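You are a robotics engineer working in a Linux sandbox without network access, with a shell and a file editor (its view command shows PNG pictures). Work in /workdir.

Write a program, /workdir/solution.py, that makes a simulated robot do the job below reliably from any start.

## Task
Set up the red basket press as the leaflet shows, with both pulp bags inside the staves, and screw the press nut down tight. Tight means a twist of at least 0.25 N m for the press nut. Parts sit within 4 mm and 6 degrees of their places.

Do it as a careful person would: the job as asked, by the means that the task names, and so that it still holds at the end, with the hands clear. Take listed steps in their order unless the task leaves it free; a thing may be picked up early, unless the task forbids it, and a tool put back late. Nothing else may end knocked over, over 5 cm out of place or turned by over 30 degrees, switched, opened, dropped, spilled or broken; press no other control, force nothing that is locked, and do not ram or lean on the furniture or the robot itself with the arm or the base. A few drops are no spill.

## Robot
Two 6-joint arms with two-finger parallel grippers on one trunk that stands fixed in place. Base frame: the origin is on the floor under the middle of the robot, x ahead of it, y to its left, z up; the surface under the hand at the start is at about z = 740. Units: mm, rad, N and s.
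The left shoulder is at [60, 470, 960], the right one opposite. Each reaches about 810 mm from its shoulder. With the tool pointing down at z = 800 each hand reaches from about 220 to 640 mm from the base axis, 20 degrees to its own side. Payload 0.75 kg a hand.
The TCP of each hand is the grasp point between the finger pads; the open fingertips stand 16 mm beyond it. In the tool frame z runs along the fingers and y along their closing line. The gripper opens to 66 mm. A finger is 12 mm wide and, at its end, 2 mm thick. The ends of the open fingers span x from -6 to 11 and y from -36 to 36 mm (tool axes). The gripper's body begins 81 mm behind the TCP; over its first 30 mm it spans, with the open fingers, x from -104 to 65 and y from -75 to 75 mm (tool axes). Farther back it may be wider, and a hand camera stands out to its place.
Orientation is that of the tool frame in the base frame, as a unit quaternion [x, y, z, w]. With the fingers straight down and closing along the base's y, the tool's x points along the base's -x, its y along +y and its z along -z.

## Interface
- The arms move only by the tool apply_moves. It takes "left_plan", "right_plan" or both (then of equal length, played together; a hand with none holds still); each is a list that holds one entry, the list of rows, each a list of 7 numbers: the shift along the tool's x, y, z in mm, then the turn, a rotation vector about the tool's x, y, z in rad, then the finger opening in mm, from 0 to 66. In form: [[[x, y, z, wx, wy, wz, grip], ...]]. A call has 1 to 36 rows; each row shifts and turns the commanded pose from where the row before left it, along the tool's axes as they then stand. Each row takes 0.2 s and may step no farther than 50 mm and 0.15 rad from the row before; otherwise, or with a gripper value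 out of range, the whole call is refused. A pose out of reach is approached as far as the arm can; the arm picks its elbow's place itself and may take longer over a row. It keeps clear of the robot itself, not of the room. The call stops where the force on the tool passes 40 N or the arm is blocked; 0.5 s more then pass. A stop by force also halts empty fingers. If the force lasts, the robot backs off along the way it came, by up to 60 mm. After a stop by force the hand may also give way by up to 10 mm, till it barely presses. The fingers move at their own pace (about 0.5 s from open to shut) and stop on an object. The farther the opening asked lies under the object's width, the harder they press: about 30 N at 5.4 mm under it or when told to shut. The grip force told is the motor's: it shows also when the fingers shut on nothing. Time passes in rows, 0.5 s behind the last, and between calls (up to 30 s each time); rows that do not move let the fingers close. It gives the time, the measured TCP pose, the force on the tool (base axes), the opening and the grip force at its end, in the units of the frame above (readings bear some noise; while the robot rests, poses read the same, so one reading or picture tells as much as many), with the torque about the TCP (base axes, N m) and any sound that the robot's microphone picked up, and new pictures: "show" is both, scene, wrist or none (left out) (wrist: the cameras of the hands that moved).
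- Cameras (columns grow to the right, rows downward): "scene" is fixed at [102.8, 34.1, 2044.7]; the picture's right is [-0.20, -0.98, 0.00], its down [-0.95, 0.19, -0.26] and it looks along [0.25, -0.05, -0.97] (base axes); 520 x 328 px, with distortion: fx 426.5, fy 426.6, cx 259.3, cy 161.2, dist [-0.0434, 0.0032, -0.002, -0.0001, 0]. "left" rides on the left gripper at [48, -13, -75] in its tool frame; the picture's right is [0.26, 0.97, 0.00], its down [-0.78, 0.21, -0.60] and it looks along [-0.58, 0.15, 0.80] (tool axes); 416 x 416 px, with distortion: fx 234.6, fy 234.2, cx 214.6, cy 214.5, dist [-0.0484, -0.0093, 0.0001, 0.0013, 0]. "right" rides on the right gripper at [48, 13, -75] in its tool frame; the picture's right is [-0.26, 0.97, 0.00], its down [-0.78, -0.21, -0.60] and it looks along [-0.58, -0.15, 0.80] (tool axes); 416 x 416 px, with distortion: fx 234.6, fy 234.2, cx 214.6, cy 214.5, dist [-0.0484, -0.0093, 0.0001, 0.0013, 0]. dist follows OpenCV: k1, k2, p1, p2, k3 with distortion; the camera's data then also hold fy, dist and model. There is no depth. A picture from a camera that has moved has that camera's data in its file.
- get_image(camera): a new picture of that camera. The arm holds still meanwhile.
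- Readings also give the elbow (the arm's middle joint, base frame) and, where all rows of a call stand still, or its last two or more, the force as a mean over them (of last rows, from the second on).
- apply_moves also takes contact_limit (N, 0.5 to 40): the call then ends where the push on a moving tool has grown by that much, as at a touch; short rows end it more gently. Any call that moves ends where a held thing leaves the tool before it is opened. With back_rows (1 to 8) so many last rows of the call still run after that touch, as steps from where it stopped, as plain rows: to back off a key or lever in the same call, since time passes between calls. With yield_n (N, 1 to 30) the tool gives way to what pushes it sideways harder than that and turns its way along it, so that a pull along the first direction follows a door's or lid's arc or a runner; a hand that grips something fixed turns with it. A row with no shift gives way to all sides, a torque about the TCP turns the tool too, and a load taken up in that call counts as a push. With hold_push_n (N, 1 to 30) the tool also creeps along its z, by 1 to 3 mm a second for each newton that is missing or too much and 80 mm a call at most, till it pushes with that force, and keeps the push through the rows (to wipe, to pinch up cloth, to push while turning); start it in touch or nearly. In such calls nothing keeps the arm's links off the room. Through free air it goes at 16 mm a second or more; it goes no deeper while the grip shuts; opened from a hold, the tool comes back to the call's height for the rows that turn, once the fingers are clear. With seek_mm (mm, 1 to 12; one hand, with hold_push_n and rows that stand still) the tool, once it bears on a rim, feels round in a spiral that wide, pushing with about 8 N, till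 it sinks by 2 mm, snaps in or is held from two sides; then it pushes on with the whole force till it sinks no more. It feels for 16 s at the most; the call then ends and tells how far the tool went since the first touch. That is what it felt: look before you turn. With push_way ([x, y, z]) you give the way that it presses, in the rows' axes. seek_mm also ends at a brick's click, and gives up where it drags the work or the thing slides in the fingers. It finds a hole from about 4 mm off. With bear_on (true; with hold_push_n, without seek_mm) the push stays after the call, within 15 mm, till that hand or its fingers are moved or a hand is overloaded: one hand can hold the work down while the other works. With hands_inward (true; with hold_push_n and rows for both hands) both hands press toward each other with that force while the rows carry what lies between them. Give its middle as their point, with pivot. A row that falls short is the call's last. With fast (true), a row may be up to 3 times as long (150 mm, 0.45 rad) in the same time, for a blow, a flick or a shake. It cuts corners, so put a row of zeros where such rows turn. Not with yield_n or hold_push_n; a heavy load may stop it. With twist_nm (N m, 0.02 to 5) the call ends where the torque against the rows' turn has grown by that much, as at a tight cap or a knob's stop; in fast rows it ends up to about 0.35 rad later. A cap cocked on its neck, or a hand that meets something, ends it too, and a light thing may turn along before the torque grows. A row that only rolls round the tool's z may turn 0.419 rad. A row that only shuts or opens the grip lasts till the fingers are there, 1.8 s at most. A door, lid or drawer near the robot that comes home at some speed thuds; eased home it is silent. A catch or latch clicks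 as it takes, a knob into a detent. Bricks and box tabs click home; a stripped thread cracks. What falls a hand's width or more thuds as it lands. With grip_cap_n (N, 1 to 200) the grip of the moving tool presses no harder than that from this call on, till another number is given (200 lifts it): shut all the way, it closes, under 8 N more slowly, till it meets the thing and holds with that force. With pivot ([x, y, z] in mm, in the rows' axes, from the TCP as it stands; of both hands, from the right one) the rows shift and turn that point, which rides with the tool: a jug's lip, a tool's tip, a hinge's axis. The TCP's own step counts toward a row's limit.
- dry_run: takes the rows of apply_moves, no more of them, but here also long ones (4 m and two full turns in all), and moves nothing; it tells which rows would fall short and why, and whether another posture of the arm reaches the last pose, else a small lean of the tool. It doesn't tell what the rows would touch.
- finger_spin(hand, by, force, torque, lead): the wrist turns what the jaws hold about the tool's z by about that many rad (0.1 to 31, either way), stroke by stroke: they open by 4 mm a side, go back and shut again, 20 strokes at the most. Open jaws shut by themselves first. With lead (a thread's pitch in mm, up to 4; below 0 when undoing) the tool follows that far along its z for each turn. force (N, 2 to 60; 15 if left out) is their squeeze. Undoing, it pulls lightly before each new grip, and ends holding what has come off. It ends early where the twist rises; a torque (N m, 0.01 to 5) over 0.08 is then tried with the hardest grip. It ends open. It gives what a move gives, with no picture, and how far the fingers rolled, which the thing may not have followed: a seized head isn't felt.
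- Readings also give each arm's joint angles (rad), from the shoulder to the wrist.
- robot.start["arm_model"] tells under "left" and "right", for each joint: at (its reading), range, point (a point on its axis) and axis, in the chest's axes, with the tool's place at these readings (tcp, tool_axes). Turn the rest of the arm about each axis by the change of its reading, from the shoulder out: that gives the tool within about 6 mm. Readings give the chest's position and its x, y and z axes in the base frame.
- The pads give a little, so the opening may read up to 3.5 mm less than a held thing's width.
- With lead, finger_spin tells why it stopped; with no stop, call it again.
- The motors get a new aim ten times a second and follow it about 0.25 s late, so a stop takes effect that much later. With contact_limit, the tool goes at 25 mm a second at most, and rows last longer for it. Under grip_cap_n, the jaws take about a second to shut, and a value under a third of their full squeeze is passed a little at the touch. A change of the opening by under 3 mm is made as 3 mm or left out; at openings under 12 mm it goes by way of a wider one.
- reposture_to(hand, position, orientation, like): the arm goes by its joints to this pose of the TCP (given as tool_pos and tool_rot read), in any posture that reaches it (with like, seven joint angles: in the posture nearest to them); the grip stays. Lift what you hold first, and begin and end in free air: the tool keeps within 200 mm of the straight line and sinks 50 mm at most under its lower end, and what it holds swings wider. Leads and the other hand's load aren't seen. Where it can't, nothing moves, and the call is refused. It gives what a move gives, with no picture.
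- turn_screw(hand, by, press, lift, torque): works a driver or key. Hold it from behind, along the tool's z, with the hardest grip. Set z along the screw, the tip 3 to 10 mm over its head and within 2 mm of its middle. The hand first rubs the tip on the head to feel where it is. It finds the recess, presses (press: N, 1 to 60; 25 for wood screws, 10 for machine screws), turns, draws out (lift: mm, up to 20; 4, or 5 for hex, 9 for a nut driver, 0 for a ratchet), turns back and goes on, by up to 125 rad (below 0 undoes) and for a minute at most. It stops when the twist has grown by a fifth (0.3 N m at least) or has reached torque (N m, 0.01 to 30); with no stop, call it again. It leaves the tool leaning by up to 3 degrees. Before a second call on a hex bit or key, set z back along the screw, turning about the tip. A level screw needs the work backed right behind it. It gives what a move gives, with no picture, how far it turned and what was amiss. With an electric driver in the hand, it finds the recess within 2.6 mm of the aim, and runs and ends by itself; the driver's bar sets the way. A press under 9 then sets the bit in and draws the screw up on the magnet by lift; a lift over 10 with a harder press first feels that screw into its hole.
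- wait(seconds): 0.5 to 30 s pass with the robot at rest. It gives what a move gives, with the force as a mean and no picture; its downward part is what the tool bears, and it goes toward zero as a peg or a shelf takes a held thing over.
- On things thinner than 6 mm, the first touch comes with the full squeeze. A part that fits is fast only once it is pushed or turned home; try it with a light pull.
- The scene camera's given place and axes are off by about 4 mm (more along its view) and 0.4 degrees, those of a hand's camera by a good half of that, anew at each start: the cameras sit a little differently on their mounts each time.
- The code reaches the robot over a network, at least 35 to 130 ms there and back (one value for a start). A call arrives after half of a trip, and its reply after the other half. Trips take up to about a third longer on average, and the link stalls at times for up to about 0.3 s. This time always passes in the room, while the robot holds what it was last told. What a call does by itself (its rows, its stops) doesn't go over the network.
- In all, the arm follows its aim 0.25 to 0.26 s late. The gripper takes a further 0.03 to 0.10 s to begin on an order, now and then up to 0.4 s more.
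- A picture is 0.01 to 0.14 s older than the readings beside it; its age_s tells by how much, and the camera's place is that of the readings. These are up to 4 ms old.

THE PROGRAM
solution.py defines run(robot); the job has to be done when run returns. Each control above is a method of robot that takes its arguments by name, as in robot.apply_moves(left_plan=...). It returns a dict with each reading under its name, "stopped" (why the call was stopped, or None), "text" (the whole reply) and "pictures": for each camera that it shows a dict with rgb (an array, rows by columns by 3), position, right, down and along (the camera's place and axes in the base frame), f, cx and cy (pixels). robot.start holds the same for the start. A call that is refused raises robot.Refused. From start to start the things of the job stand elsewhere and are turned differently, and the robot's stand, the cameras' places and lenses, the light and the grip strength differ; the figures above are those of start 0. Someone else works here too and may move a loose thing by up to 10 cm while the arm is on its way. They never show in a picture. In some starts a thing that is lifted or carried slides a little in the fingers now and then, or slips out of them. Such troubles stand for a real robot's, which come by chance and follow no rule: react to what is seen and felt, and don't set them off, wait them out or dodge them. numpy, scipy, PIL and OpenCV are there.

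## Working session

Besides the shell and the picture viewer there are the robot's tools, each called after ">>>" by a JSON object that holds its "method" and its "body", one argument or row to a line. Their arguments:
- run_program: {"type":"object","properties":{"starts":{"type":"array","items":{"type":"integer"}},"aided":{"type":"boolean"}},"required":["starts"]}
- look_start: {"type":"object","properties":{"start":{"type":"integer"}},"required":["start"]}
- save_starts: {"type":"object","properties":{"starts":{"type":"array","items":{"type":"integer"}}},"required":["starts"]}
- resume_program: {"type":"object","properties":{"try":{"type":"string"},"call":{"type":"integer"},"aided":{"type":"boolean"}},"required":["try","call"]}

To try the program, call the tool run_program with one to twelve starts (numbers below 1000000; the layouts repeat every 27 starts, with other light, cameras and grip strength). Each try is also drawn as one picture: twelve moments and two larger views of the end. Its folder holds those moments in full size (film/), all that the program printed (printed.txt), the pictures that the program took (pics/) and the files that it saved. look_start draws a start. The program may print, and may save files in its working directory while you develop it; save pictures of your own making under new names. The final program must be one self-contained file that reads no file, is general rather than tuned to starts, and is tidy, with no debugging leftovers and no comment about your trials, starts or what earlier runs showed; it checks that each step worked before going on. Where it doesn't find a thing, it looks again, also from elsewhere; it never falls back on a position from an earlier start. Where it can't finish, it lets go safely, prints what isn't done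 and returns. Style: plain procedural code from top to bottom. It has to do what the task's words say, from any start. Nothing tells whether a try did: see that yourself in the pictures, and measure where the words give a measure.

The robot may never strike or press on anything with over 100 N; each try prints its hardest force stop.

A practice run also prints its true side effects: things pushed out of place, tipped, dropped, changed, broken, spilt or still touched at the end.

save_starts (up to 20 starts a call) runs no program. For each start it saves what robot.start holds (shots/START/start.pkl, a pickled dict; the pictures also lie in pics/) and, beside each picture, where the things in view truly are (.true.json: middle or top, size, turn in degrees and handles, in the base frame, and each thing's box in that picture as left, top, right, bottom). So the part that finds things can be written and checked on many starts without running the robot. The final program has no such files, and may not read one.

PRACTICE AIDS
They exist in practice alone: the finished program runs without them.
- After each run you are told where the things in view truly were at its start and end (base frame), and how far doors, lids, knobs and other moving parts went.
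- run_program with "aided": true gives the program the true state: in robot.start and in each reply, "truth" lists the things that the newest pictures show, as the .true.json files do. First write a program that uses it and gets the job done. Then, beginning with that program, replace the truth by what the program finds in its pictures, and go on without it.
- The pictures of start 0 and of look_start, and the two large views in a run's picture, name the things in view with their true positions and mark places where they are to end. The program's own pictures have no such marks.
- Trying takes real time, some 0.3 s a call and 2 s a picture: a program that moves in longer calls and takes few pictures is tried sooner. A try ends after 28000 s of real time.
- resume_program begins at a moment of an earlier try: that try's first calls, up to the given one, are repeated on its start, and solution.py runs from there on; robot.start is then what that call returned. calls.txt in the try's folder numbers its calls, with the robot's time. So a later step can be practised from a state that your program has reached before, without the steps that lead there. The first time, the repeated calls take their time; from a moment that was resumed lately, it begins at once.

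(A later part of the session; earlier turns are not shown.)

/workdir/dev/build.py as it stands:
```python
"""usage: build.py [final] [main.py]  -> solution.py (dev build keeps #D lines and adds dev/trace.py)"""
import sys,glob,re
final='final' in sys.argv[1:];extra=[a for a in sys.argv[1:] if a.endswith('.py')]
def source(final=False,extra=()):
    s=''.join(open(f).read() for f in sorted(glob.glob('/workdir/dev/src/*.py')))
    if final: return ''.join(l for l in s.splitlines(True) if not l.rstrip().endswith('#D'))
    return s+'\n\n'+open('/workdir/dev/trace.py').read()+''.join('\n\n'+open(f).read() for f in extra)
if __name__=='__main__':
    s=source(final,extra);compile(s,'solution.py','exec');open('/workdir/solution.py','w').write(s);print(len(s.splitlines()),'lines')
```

View /workdir/runs/051_start310/film.png

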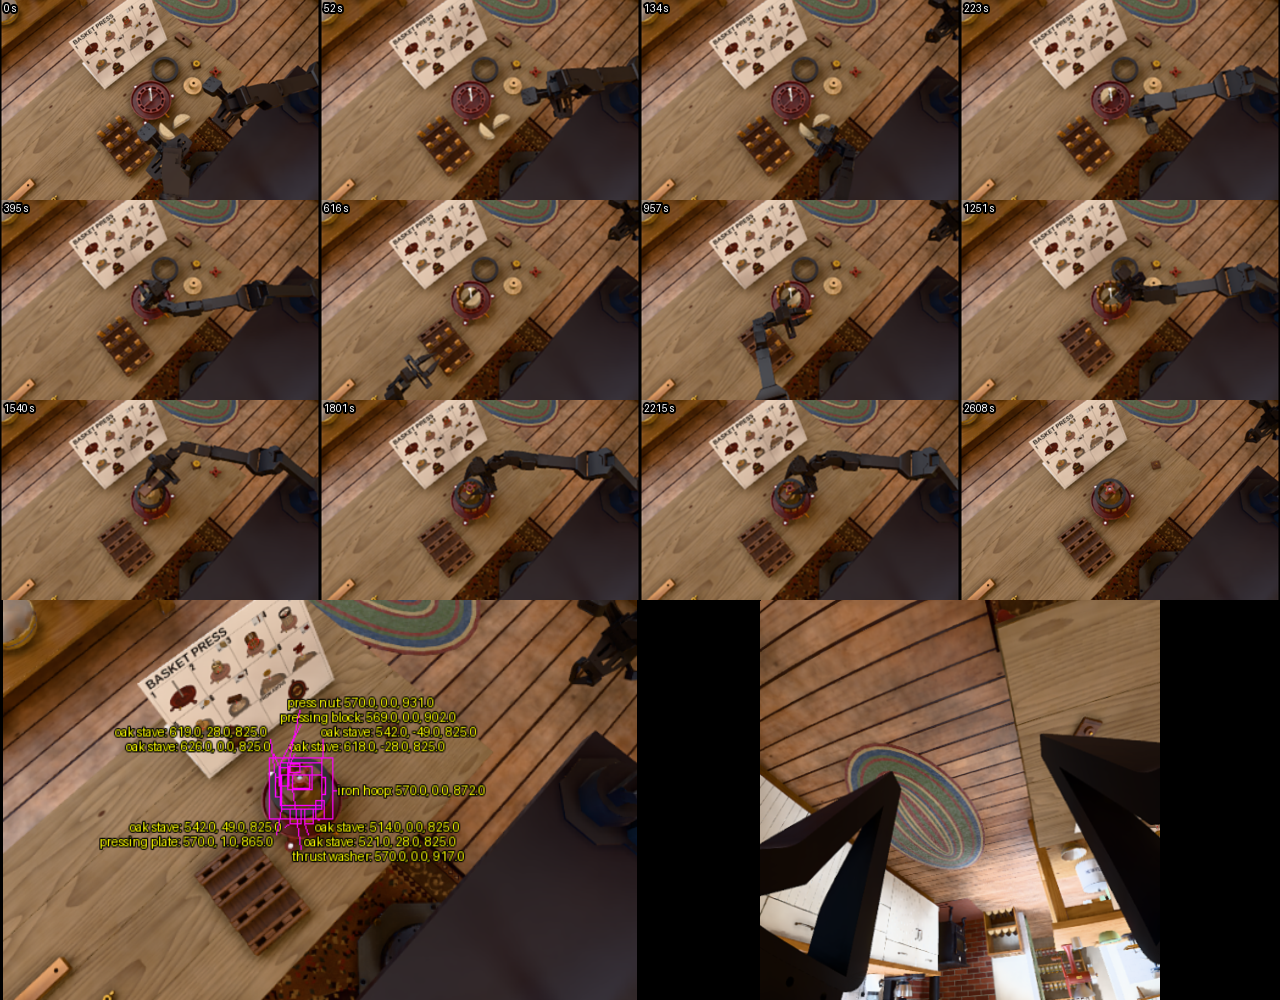

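```bash
cd /workdir; sed -n 66,100p runs/051_start310/log.txt | cut -c1-190; echo ......; sed -n 1012,1040p runs/051_start310/log.txt | cut -c1-190; echo .....; sed -n 1124,1146p runs/051_start302/log.txt | cut -c1-190
```

```text
STEP the far pulp bag
PLAN #28 bag 0 left pick cost 13.4 t60 z55 w33 skew 11
   move#29 left 2 lag [ -5.8   7.3 -10.2   0.6   3.   -1.8] at [ 295.8  499.6 1086.2] F [-0.1  0.   0.4] gap 47.1  
  travel left 1 [-1.22  0.72  1.6   1.28  1.1  -2.21]
   move#30 left 20 lag [ -6.7  -4.9 -21.2 -11.6  -6.1   6.6] at [388.7  69.3 834.4] F [-0.2  3.5  1.5] gap 47.1  
  picture #31 ['left']
   fit left base n=94 sh=0.10 m=0.76 s=0.8 [-0.71 -0.91 -0.16 -0.08 -0.05 -0.1 ] sw -0.14 
   fit left rack n=120 sh=0.13 m=0.71 s=0.9 [ 0.19 -0.03  0.33  0.07  0.03 -0.14] sw -0.16 
   fit left bag 0 n=138 sh=0.49 m=0.72 s=1.4 [ 1.91 -3.04 -0.05  0.15  0.03 -0.99] sw -0.24 
   move#32 left 7 lag [ 4.5 -5.  -6.4 -0.9 -4.7  3.1] at [391.2  66.7 828.5] F [-1.5  3.3  0.7] gap 47.1  
   settle left 0 [ 0.55 -1.13  7.32]
   move#33 left 7 lag [  4.4  -3.9 -11.   -4.4  -0.6   4.3] at [391.5  65.9 835.2] F [-1.3  2.8  1. ] gap 47.1  
   settle left 1 [ 0.26 -0.24  0.65]
  picture #34 ['left']
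   fit left base n=106 sh=0.12 m=0.78 s=0.5 [ 0.1   0.23 -0.08  0.   -0.03  0.03] sw -0.19 
   fit left rack n=111 sh=0.12 m=0.74 s=0.8 [-0.16  0.14  0.08  0.01  0.03 -0.04] sw -0.19 
   fit left bag 0 n=140 sh=0.49 m=0.73 s=1.0 [ 0.07  0.07 -0.07  0.09  0.02  0.07] sw -0.23 
   move#35 left 6 lag [  3.7   0.4 -12.9  -3.1   0.9   4. ] at [392.   65.5 804.2] F [-1.4  3.5  0.9] gap 47.1  
   move#36 left 2 lag [ 4.3 -5.3 -4.7 -5.  -3.6  0.7] at [392.7  64.2 804. ] F [-1.3  1.8  3.1] gap 36.5 {'grip_cap_n': 15} 
  shut left bag 0 36.5 33.181836497864275 [ 1.25  0.01  0.59 -0.   -0.    0.  ] 13.0
MISHAP #36 the fingers did not shut on the bag 0
CHECKPOINT mishap 36
   move#37 left 2 lag [ 3.1 -4.9 -4.7 -8.   3.   6.9] at [393.2  63.2 803.8] F [-0.6 -0.3  0.7] gap 50.5  
   move#38 left 8 lag [ -5.5 -30.5   9.1  -6.5  -1.3  12.5] at [359.5  61.5 816. ] F [ 1.1 -2.5 -2.4] gap 50.5  
   move#39 left 6 lag [ -4.4 -11.2   6.6  -5.4   4.1  -9.1] at [344.5  69.3 843.6] F [ 1.2 -3.  -2.5] gap 50.5  
  picture #40 ['left']
   fit left base n=154 sh=0.17 m=0.79 s=0.3 [ 0.12 -0.04 -0.05 -0.03  0.03  0.02] sw -0.14 
   fit left rack n=151 sh=0.17 m=0.70 s=1.3 [ 0.47 -0.16  0.11  0.05  0.03 -0.05] sw -0.10 
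   fit left bag 0 n=121 sh=0.54 m=0.73 s=3.2 [-2.32  3.29 -0.14  0.63 -0.3   3.57] sw 0.35 
PLAN #40 bag 0 left pick cost 13.5 t60 z55 w33 skew 11
   move#41 left 2 lag [-2.1 -7.   2.6 -3.4  3.4 -0.4] at [343.8  69.1 844.4] F [ 1.  -2.  -1.6] gap 47.5  
  travel left 2 [-1.23  0.74  1.54  1.22  1.14 -2.17]
   move#42 left 7 lag [ 6.2 12.2 -1.6  8.7 -8.6 -3.4] at [385.3  64.9 841. ] F [-0.3  2.2  1.5] gap 47.5  
  picture #43 ['left']
   fit left base n=108 sh=0.12 m=0.78 s=0.1 [ 0.12  0.04  0.17 -0.01 -0.04  0.01] sw -0.09 
......
==  seated [-0.2 -0.   0.   0.4 -0.2 -0.3] sd [0.36 0.39 0.43 0.44 0.24 2.14]
CHECKPOINT step 429
STEP stave 9 of 12
PLAN #429 stave 4 left pick cost 4.5 t75 z55 w9 -> hand-over t40 z95 w9
   move#430 right 20 lag [ 34.2   7.5  -3.  -36.    1.6  39.5] at [ 294.9 -503.3 1088.8] F [ 2.3 -0.2  0.6] gap 16.7  
   move#431 left 2 lag [ -6.9   7.8 -16.    2.   -3.8  -6.5] at [ 294.   499.4 1083.6] F [ 0.1 -1.2 -0.4] gap 23.9  
  travel left 1 [-0.09  0.65  1.75 -1.39  1.38  2.37]
   move#432 left 23 lag [ -7.4   1.8 -23.9 -10.5   0.4  -3.3] at [466.6 240.2 882.1] F [-2.9  1.5  0.5] gap 23.9  
  picture #433 ['left']
   fit left base n=100 sh=0.12 m=0.55 s=0.3 [-0.83 -0.16 -0.32  0.02  0.05 -0.08] sw 0.03 
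   fit left rack n=70 sh=0.08 m=0.42 s=0.1 [ 0.   -0.09  0.   -0.01  0.01  0.01] sw -0.05 NO
   fit left stave 4 n=34 sh=0.08 m=0.39 s=0.1 [ 0.19  0.06  0.03  0.01 -0.    0.04] sw -0.01 NO
MISHAP #433 the stave 4 is not where it was
CHECKPOINT mishap 433
   move#434 left 3 lag [ -2.6 -18.6  -0.8   9.2   7.5 -22.6] at [465.2 239.9 887.5] F [ 2.8  0.7 -1.8] gap 23.9  
   move#435 left 10 lag [ 7.1 11.5 -2.6  6.2 -8.3  6.1] at [518.2 336.7 850.4] F [-1.2 -0.2  0.8] gap 23.9  
  picture #436 ['left']
   fit left base n=91 sh=0.14 m=0.58 s=0.1 [ 0.04  0.19 -0.49  0.05  0.    0.01] sw -0.01 
   fit left rack n=256 sh=0.28 m=0.37 s=7.8 [-2.02 -0.49 -0.38 -0.04  0.18 -0.18] sw -0.27 NO
   fit left rack n=255 sh=0.28 m=0.61 s=1.7 [-3.48  1.09 -1.3  -0.6  -0.19 -0.26] sw 0.08 
PLAN #436 stave 4 left pick cost 4.5 t75 z55 w9 -> hand-over t40 z95 w9
   move#437 left 2 lag [ 1.8  8.4  1.6  1.1 -3.8  5.5] at [519.1 337.4 850.2] F [-0.8 -0.4  1.1] gap 23.9  
  travel left 2 [-0.09  0.65  1.76 -1.39  1.39  2.39]
   move#438 left 10 lag [-5.3 11.1  9.  -5.8  5.9  7.5] at [468.9 241.1 887.3] F [0.4 0.9 1.8] gap 23.9  
  picture #439 ['left']
   fit left base n=120 sh=0.14 m=0.61 s=0.1 [-0.24  0.03 -0.3   0.03  0.02 -0.02] sw 0.06 
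   fit left rack n=58 sh=0.06 m=0.80 s=1.5 [-0.37 -0.31 -0.2   0.06 -0.11  0.14] sw -0.18 
   fit left stave 4 n=27 sh=0.06 m=0.79 s=0.3 [ 0.19  0.    0.14 -0.02 -0.03  0.06] sw -0.07 
   move#440 left 7 lag [ 3.4 10.6  0.6 -5.7 -0.8 10.3] at [469.8 239.7 881.9] F [-2.4 -0.3  1.1] gap 23.9  
.....
CHECKPOINT step 474
STEP stave 11 of 12
PLAN #474 stave 6 left pick cost 0.8 t35 z95 w9
   move#475 left 2 lag [-1.5 -8.  -7.8 -8.6  6.6  7.1] at [432.3 -99.2 925. ] F [ 1.3 -2.2 -1.6] gap 24.1  
  travel left 2 [-0.48  0.4   1.72 -0.7   0.87  1.53]
   move#476 left 21 lag [ -1.6  12.8  12.5  18.8  -7.4 -16.7] at [433.6 162.6 896.4] F [ 0.5 -1.3  0. ] gap 24.1  
  picture #477 ['left']
   fit left base n=217 sh=0.24 m=0.67 s=0.7 [ 1.05 -0.3   0.75 -0.08 -0.06  0.1 ] sw -0.11 
   fit left rack n=177 sh=0.20 m=0.30 s=2.8 [-0.97 -0.41 -0.36 -0.06  0.17  0.07] sw 0.21 NO
   fit left stave 6 n=92 sh=0.39 m=0.71 s=39.2 [ 4.31  0.57 -0.61  0.27 -0.23  0.08] sw -0.34 NO
MISHAP #477 the stave 6 is not where it was
CHECKPOINT mishap 477
   move#478 left 9 lag [ -4.2  -9.5   2.5  20.7   1.7 -25.3] at [398.8 268.1 856.8] F [ 2.7 -1.1 -0.1] gap 24.1  
  picture #479 ['left']
   fit left base n=78 sh=0.10 m=0.72 s=0.5 [ 0.3  -0.47  0.79 -0.08 -0.06 -0.  ] sw 0.01 
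   fit left rack n=361 sh=0.40 m=0.36 s=0.8 [-0.29  0.29 -0.07  0.03  0.02 -0.02] sw 0.11 NO
   fit left rack n=358 sh=0.40 m=0.65 s=2.5 [-4.26  1.56 -0.35 -0.47 -0.27 -0.53] sw -0.16 
PLAN #479 stave 6 left pick cost 0.8 t35 z95 w9
   move#480 left 2 lag [-3.5 -7.6  0.4  0.3  2.8 -3.8] at [398.4 268.9 856.6] F [ 1.6 -2.  -0.7] gap 24.1  
  travel left 2 [-0.48  0.39  1.75 -0.71  0.87  1.56]
   move#481 left 9 lag [-13.    9.6  -2.7  -0.5   2.1  -2.2] at [429.  171.  889.5] F [ 0.7 -0.8  0.7] gap 24.1  
  picture #482 ['left']
   fit left base n=177 sh=0.20 m=0.67 s=1.2 [ 0.19 -0.5   0.77 -0.09  0.02  0.04] sw -0.24 
```

```bash
cd /workdir; sed -n 828,875p runs/051_start298/log.txt | cut -c1-170; echo .....; sed -n 1262,1296p runs/051_start302/log.txt | cut -c1-170
```

```text
   move#349 left 2 lag [ 1.8  2.6 -7.6  6.4  1.2 -9.6] at [518.1 144.1 809.5] F [-3.1  2.1  3. ] gap 9.1 {'grip_cap_n': 200} 
  shut left stave 10 9.1 9.880999456880865 [-0.5  -0.73  0.57  0.   -0.   -0.  ] 22.3
   move#350 left 14 lag [  1.5 -24.8   0.5   9.4  10.2 -16.5] at [517.4 144.8 882.1] F [ 3.8 -0.7 -2.4] gap 9.1  
PLAN #350 stave 10 left held cost 2.6 t75 z55 w9 -> hand-over t15 z95 w9
  travel left 2 [-0.8   0.69  1.27 -1.28  1.2   1.76]
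   text: left joints allow a turn about the tool's z of: [1.047, -4.887] | heard: thud | stopped in row 8 (left hand): the held thing left the tool; the commanded pose is
   move#351 left 13 lag [0. 0. 0. 0. 0. 0.] at [416.3  19.1 948.5] F [-0.7  0.2 -1.6] gap 0.0  STOP stopped in row 8 (left hand): the held thing left the tool; the comman
MISHAP #351 the left arm was stopped (stopped in row 8 (left hand): the held thing left the tool; the commanded pose is now the measured one)
CHECKPOINT mishap 351
   move#352 left 2 lag [-0.3 -1.2  1.3  2.3 -2.5 -0.5] at [416.3  19.  948.8] F [-0.3  0.1 -0.2] gap 0.0  
   move#353 left 2 lag [-0.3 -1.2  1.3  2.3 -2.5 -0.5] at [416.3  19.  948.8] F [-0.8 -0.4 -0.1] gap 14.0  
   move#354 left 23 lag [-21.5   0.6  -2.9  27.1   1.6 -31.1] at [ 294.1  499.2 1086. ] F [1.2 1.2 1. ] gap 14.0  
  picture #355 ['scene']
   fit scene base n=167 sh=0.30 m=0.79 s=0.2 [ 0.19  0.22 -0.36 -0.01 -0.    0.02] sw 0.01 
   fit scene rack n=160 sh=0.32 m=0.82 s=0.1 [ 0.01 -0.   -0.19 -0.02 -0.01  0.01] sw 0.05 
   move#356 left 16 lag [-13.4  -6.6   1.2 -16.6  -8.7  11.6] at [257.5 101.3 927.4] F [ 0.2 -0.4  1.2] gap 14.0  
  picture #357 ['left']
   fit left base n=64 sh=0.09 m=0.71 s=0.1 [ 0.17  0.16  0.06 -0.01  0.01  0.04] sw 0.04 
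   fit left rack n=316 sh=0.35 m=0.67 s=1.1 [ 0.26  0.11 -0.06  0.07 -0.06 -0.05] sw -0.24 
  find stave 10 0.06 (array([392., -30., 740.]), 109)
  find stave 10 0.02 (array([435.,   5., 740.]), -4)
  find stave 10 0.31 (array([358., -36., 745.]), 101)
   move#358 left 6 lag [  5.   -4.9 -12.7  -0.5   3.2   3.1] at [333.7  45.5 861.5] F [0.1 3.  0.5] gap 14.0  
  picture #359 ['left']
   fit left base n=84 sh=0.09 m=0.69 s=0.1 [ 0.24  0.07  0.28 -0.   -0.03  0.02] sw -0.02 
   fit left rack n=169 sh=0.19 m=0.74 s=2.6 [-0.59  0.01 -0.47 -0.13  0.05  0.08] sw -0.22 
   fit left stave 10 n=201 sh=1.00 m=0.75 s=2.0 [ 0.1   0.5   0.42  0.2   0.02 -0.06] sw -0.42 
PLAN #359 stave 10 left pick cost 6.6 t-90 z55 w20 -> hand-over t10 z95 w9
   move#360 left 2 lag [ 2.1 -7.9 -3.4 -3.8  3.3  5.8] at [335.4  44.1 862. ] F [-1.7  1.2 -0.2] gap 35.1  
  travel left 2 [-0.95  1.02  0.83 -0.    1.28  1.42]
   move#361 left 20 lag [  2.3 -12.9  24.9  -1.2 -11.8   8.9] at [391.8   3.  772.6] F [ 0.2 -1.1  0.6] gap 35.1  
  picture #362 ['left']
   fit left base n=46 sh=0.05 m=0.71 s=1.4 [ 0.67 -0.65  1.22 -0.13 -0.14 -0.02] sw 0.15 
   fit left rack n=39 sh=0.04 m=0.31 s=0.3 [ 0.1   0.28  0.25  0.05  0.01 -0.03] sw -0.04 NO
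   fit left stave 10 n=303 sh=0.67 m=0.70 s=13.0 [ 0.5   0.64 -0.95 -0.35 -0.3  -0.04] sw -0.07 
   move#363 left 7 lag [  4.  -19.9  17.7   1.4  -6.6  -1.6] at [389.    4.9 758.6] F [0.7 0.1 0.8] gap 35.1  
   settle left 0 [ 2.87 -3.93 16.31]
   move#364 left 8 lag [  4.8 -18.9   9.2   2.9   0.6  -6.9] at [390.7   1.4 773.2] F [-0.9  0.7  1.3] gap 35.1  
   settle left 1 [ 1.06 -0.2   1.83]
  picture #365 ['left']
   fit left base n=53 sh=0.06 m=0.73 s=0.5 [ 0.16 -0.15  0.25 -0.03 -0.03 -0.  ] sw 0.15 
   fit left rack n=36 sh=0.04 m=0.25 s=0.3 [ 0.11  0.17  0.14  0.03 -0.   -0.03] sw -0.07 NO
   fit left stave 10 n=409 sh=0.91 m=0.68 s=2.9 [-0.03 -0.45  0.11 -0.08 -0.03 -0.17] sw -0.03 
   move#366 left 3 lag [  3.1 -13.8  -2.    3.2   3.7  -7.4] at [391.5   3.  759.8] F [-1.8  2.3  1.6] gap 35.1  
   move#367 left 2 lag [  3.2 -15.6  -1.1   2.7   2.7  -4.7] at [391.4   3.3 759. ] F [-2.4  3.6  2.7] gap 20.0 {'grip_cap_n': 200} 
  shut left stave 10 20.0 20.96666666666667 [-1.18  1.45 -0.18 -0.   -0.    0.  ] 21.7
   move#368 left 4 lag [  2.3 -51.3   6.6   2.5  -1.7  -5.6] at [389.9   6.4 764.7] F [ 1.4 -1.1 -1.3] gap 20.0  
PLAN #368 stave 10 left held cost 2.0 t-90 z56 w20 -> hand-over t10 z95 w9
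.....
   move#530 left 21 lag [-42.2  13.2 -17.9  41.9  10.2 -49.7] at [ 287.7  496.1 1086.4] F [ 2.4 -0.6  1.3] gap 17.2  
   move#531 right 2 lag [  4.2  12.7 -13.2   4.3  -1.1  -4.3] at [ 286.9 -498.5 1085.4] F [0.7 0.6 1.2] gap 28.1  
  travel right 1 [ 0.42  0.88  1.06 -0.    1.16  2.02]
   move#532 right 17 lag [ 16.3  12.5 -40.9   6.7  17.3   3.5] at [ 559.4 -257.6  785.9] F [-4.2 -2.4  0. ] gap 28.1  
  picture #533 ['right']
   fit right base None
   fit right rack None
   fit right hoop n=382 sh=0.54 m=0.23 s=7.5 [ 18.21 -25.26   0.35   0.01  -0.15   0.01] sw -0.19 NO
MISHAP #533 the hoop is not where it was
CHECKPOINT mishap 533
   move#534 right 3 lag [  3.  -16.6  -5.2   3.2   0.2   0. ] at [ 559.5 -257.5  795. ] F [-0.2 -0.4 -1.9] gap 28.1  
   move#535 right 5 lag [ -2.3 -15.2  14.9   2.6  -1.1  -6.1] at [ 516.4 -221.9  859.3] F [ 3.8  1.8 -0.9] gap 28.1  
  picture #536 ['right']
   fit right base n=22 sh=0.02 m=0.76 s=0.4 [ 0.01  0.73  0.38  0.1  -0.   -0.01] sw 0.00 
   fit right rack None
   fit right hoop n=234 sh=0.49 m=0.45 s=23.2 [ 48.4  -25.46   0.28  -1.3   -5.12   0.32] sw 0.23 NO
   move#537 left 27 lag [ -8.6 -13.3  -2.7  -0.8 -20.7   3.2] at [ 393.8 -131.3  860.6] F [-2.   5.7  0.1] gap 17.2  
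  picture #538 ['left']
   fit left base n=160 sh=0.18 m=0.66 s=0.7 [ 0.51  0.7  -0.18  0.1  -0.03  0.05] sw -0.01 
   fit left rack None
   fit left hoop n=143 sh=0.52 m=0.51 s=16.8 [ 41.62 -22.16   0.85  -0.72  -3.89  -1.  ] sw -0.17 NO
   move#539 left 27 lag [-16.3 -13.8 -14.6  15.2  28.4 -16.7] at [ 295.1  495.7 1081.6] F [1.7 0.2 1. ] gap 17.2  
   move#540 right 16 lag [ -4.2  20.   -5.1 -10.3   3.8  -6.7] at [ 287.2 -496.2 1090. ] F [1.4 0.5 1.7] gap 28.1  
  picture #541 ['scene']
   fit scene base n=56 sh=0.12 m=0.69 s=0.0 [ 0.02  0.15 -0.12  0.    0.    0.  ] sw 0.02 
   fit scene rack None
   move#542 right 12 lag [ -0.7  13.7 -37.3   7.2   9.8  -5.3] at [ 427.5 -210.9 1107.3] F [-3.5 -2.6 -1.8] gap 28.1  
  picture #543 ['right']
   fit right base n=249 sh=0.30 m=0.58 s=0.1 [-0.49 -0.46 -0.2  -0.04  0.05 -0.  ] sw 0.04 
   fit right rack None
  find hoop 0.28 (array([ 552., -268.,  740.]), 0)
   move#544 right 9 lag [-8.1  2.8 16.6 -4.6 -9.4  7.2] at [ 557.  -237.7  900.4] F [-2.2 -1.   1. ] gap 28.1  
  picture #545 ['right']
   fit right base n=137 sh=0.15 m=0.61 s=0.5 [-0.85 -0.23 -0.24 -0.04  0.09  0.06] sw -0.01 
   fit right rack None
```

```bash
cd /workdir; export OMP_NUM_THREADS=1 OPENBLAS_NUM_THREADS=1; grep -l Traceback runs/04[4-9]_start*/log.txt runs/05*_start*/log.txt; cp -r dev/src tmp/src_051; python dev/build.py final; python dev/undef.py; grep -n "#" solution.py | grep -v "^[0-9]*:# ----" | cut -c1-170; grep -n "open(\|print(\|log(\|truth\|trace\|state(\|checkpoint\|pickle" solution.py | cut -c1-160; python -c "
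import time;t=time.process_time();import solution;print(time.process_time()-t)"; python -m pyflakes solution.py 2>&1 | head; rm -rf __pycache__; df -h /workdir | tail -1
```

```text
2089 lines
undefined set()
unused set()
 free in height {'mouth', 'name', 'seat'}
2089 lines; longest 159
306:# For each kind: its mesh, its solids and the turn about z that leaves it the same (0: any).
343:# Cross-sections of a finger: z, x from, x to, and y from, y to beyond half the opening.
374:# A thing (or camera) has a pose in its parent's frame and six places in the covariance. An arm has twelve:
375:# the fixed offsets of its joint readings, and a slack that changes as it moves.
733:        # The bevels of a stave make its turn about its own axis hard to judge.
777:# Where the table's near right corner is from the base, which is screwed to it.
781:# How a part lies that has fallen over, with its length along x.
997:# Roughly how many mm a turn of each joint moves the hand.
1746:# For each kind: how far above its seat it meets what it goes into or onto, how deep it is felt in, how far above
1747:# the seat it is let go, and poses on its way there, the last one first.
1753:# One attempt after the other is aimed so far off (x, y, degrees of yaw).
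603:    met, colour = met.reshape(4, -1), np.log(colour.reshape(4, -1, 3) + 20)
789:    r, g, b = np.moveaxis(np.log(np.asarray(rgb, np.float32) + 12), -1, 0)
1781:        if seen and np.sqrt(np.trace(doubt_of(name)[:2, :2])) < enough:
2086:        print('The press is set up and its nut is tight.')
2088:        print(f'Not done: {label} and all that follows, because {trouble}.')
1.45654507
python3.13: No module named pyflakes
/dev/vda        252G  7.9G   74G  10% /
```

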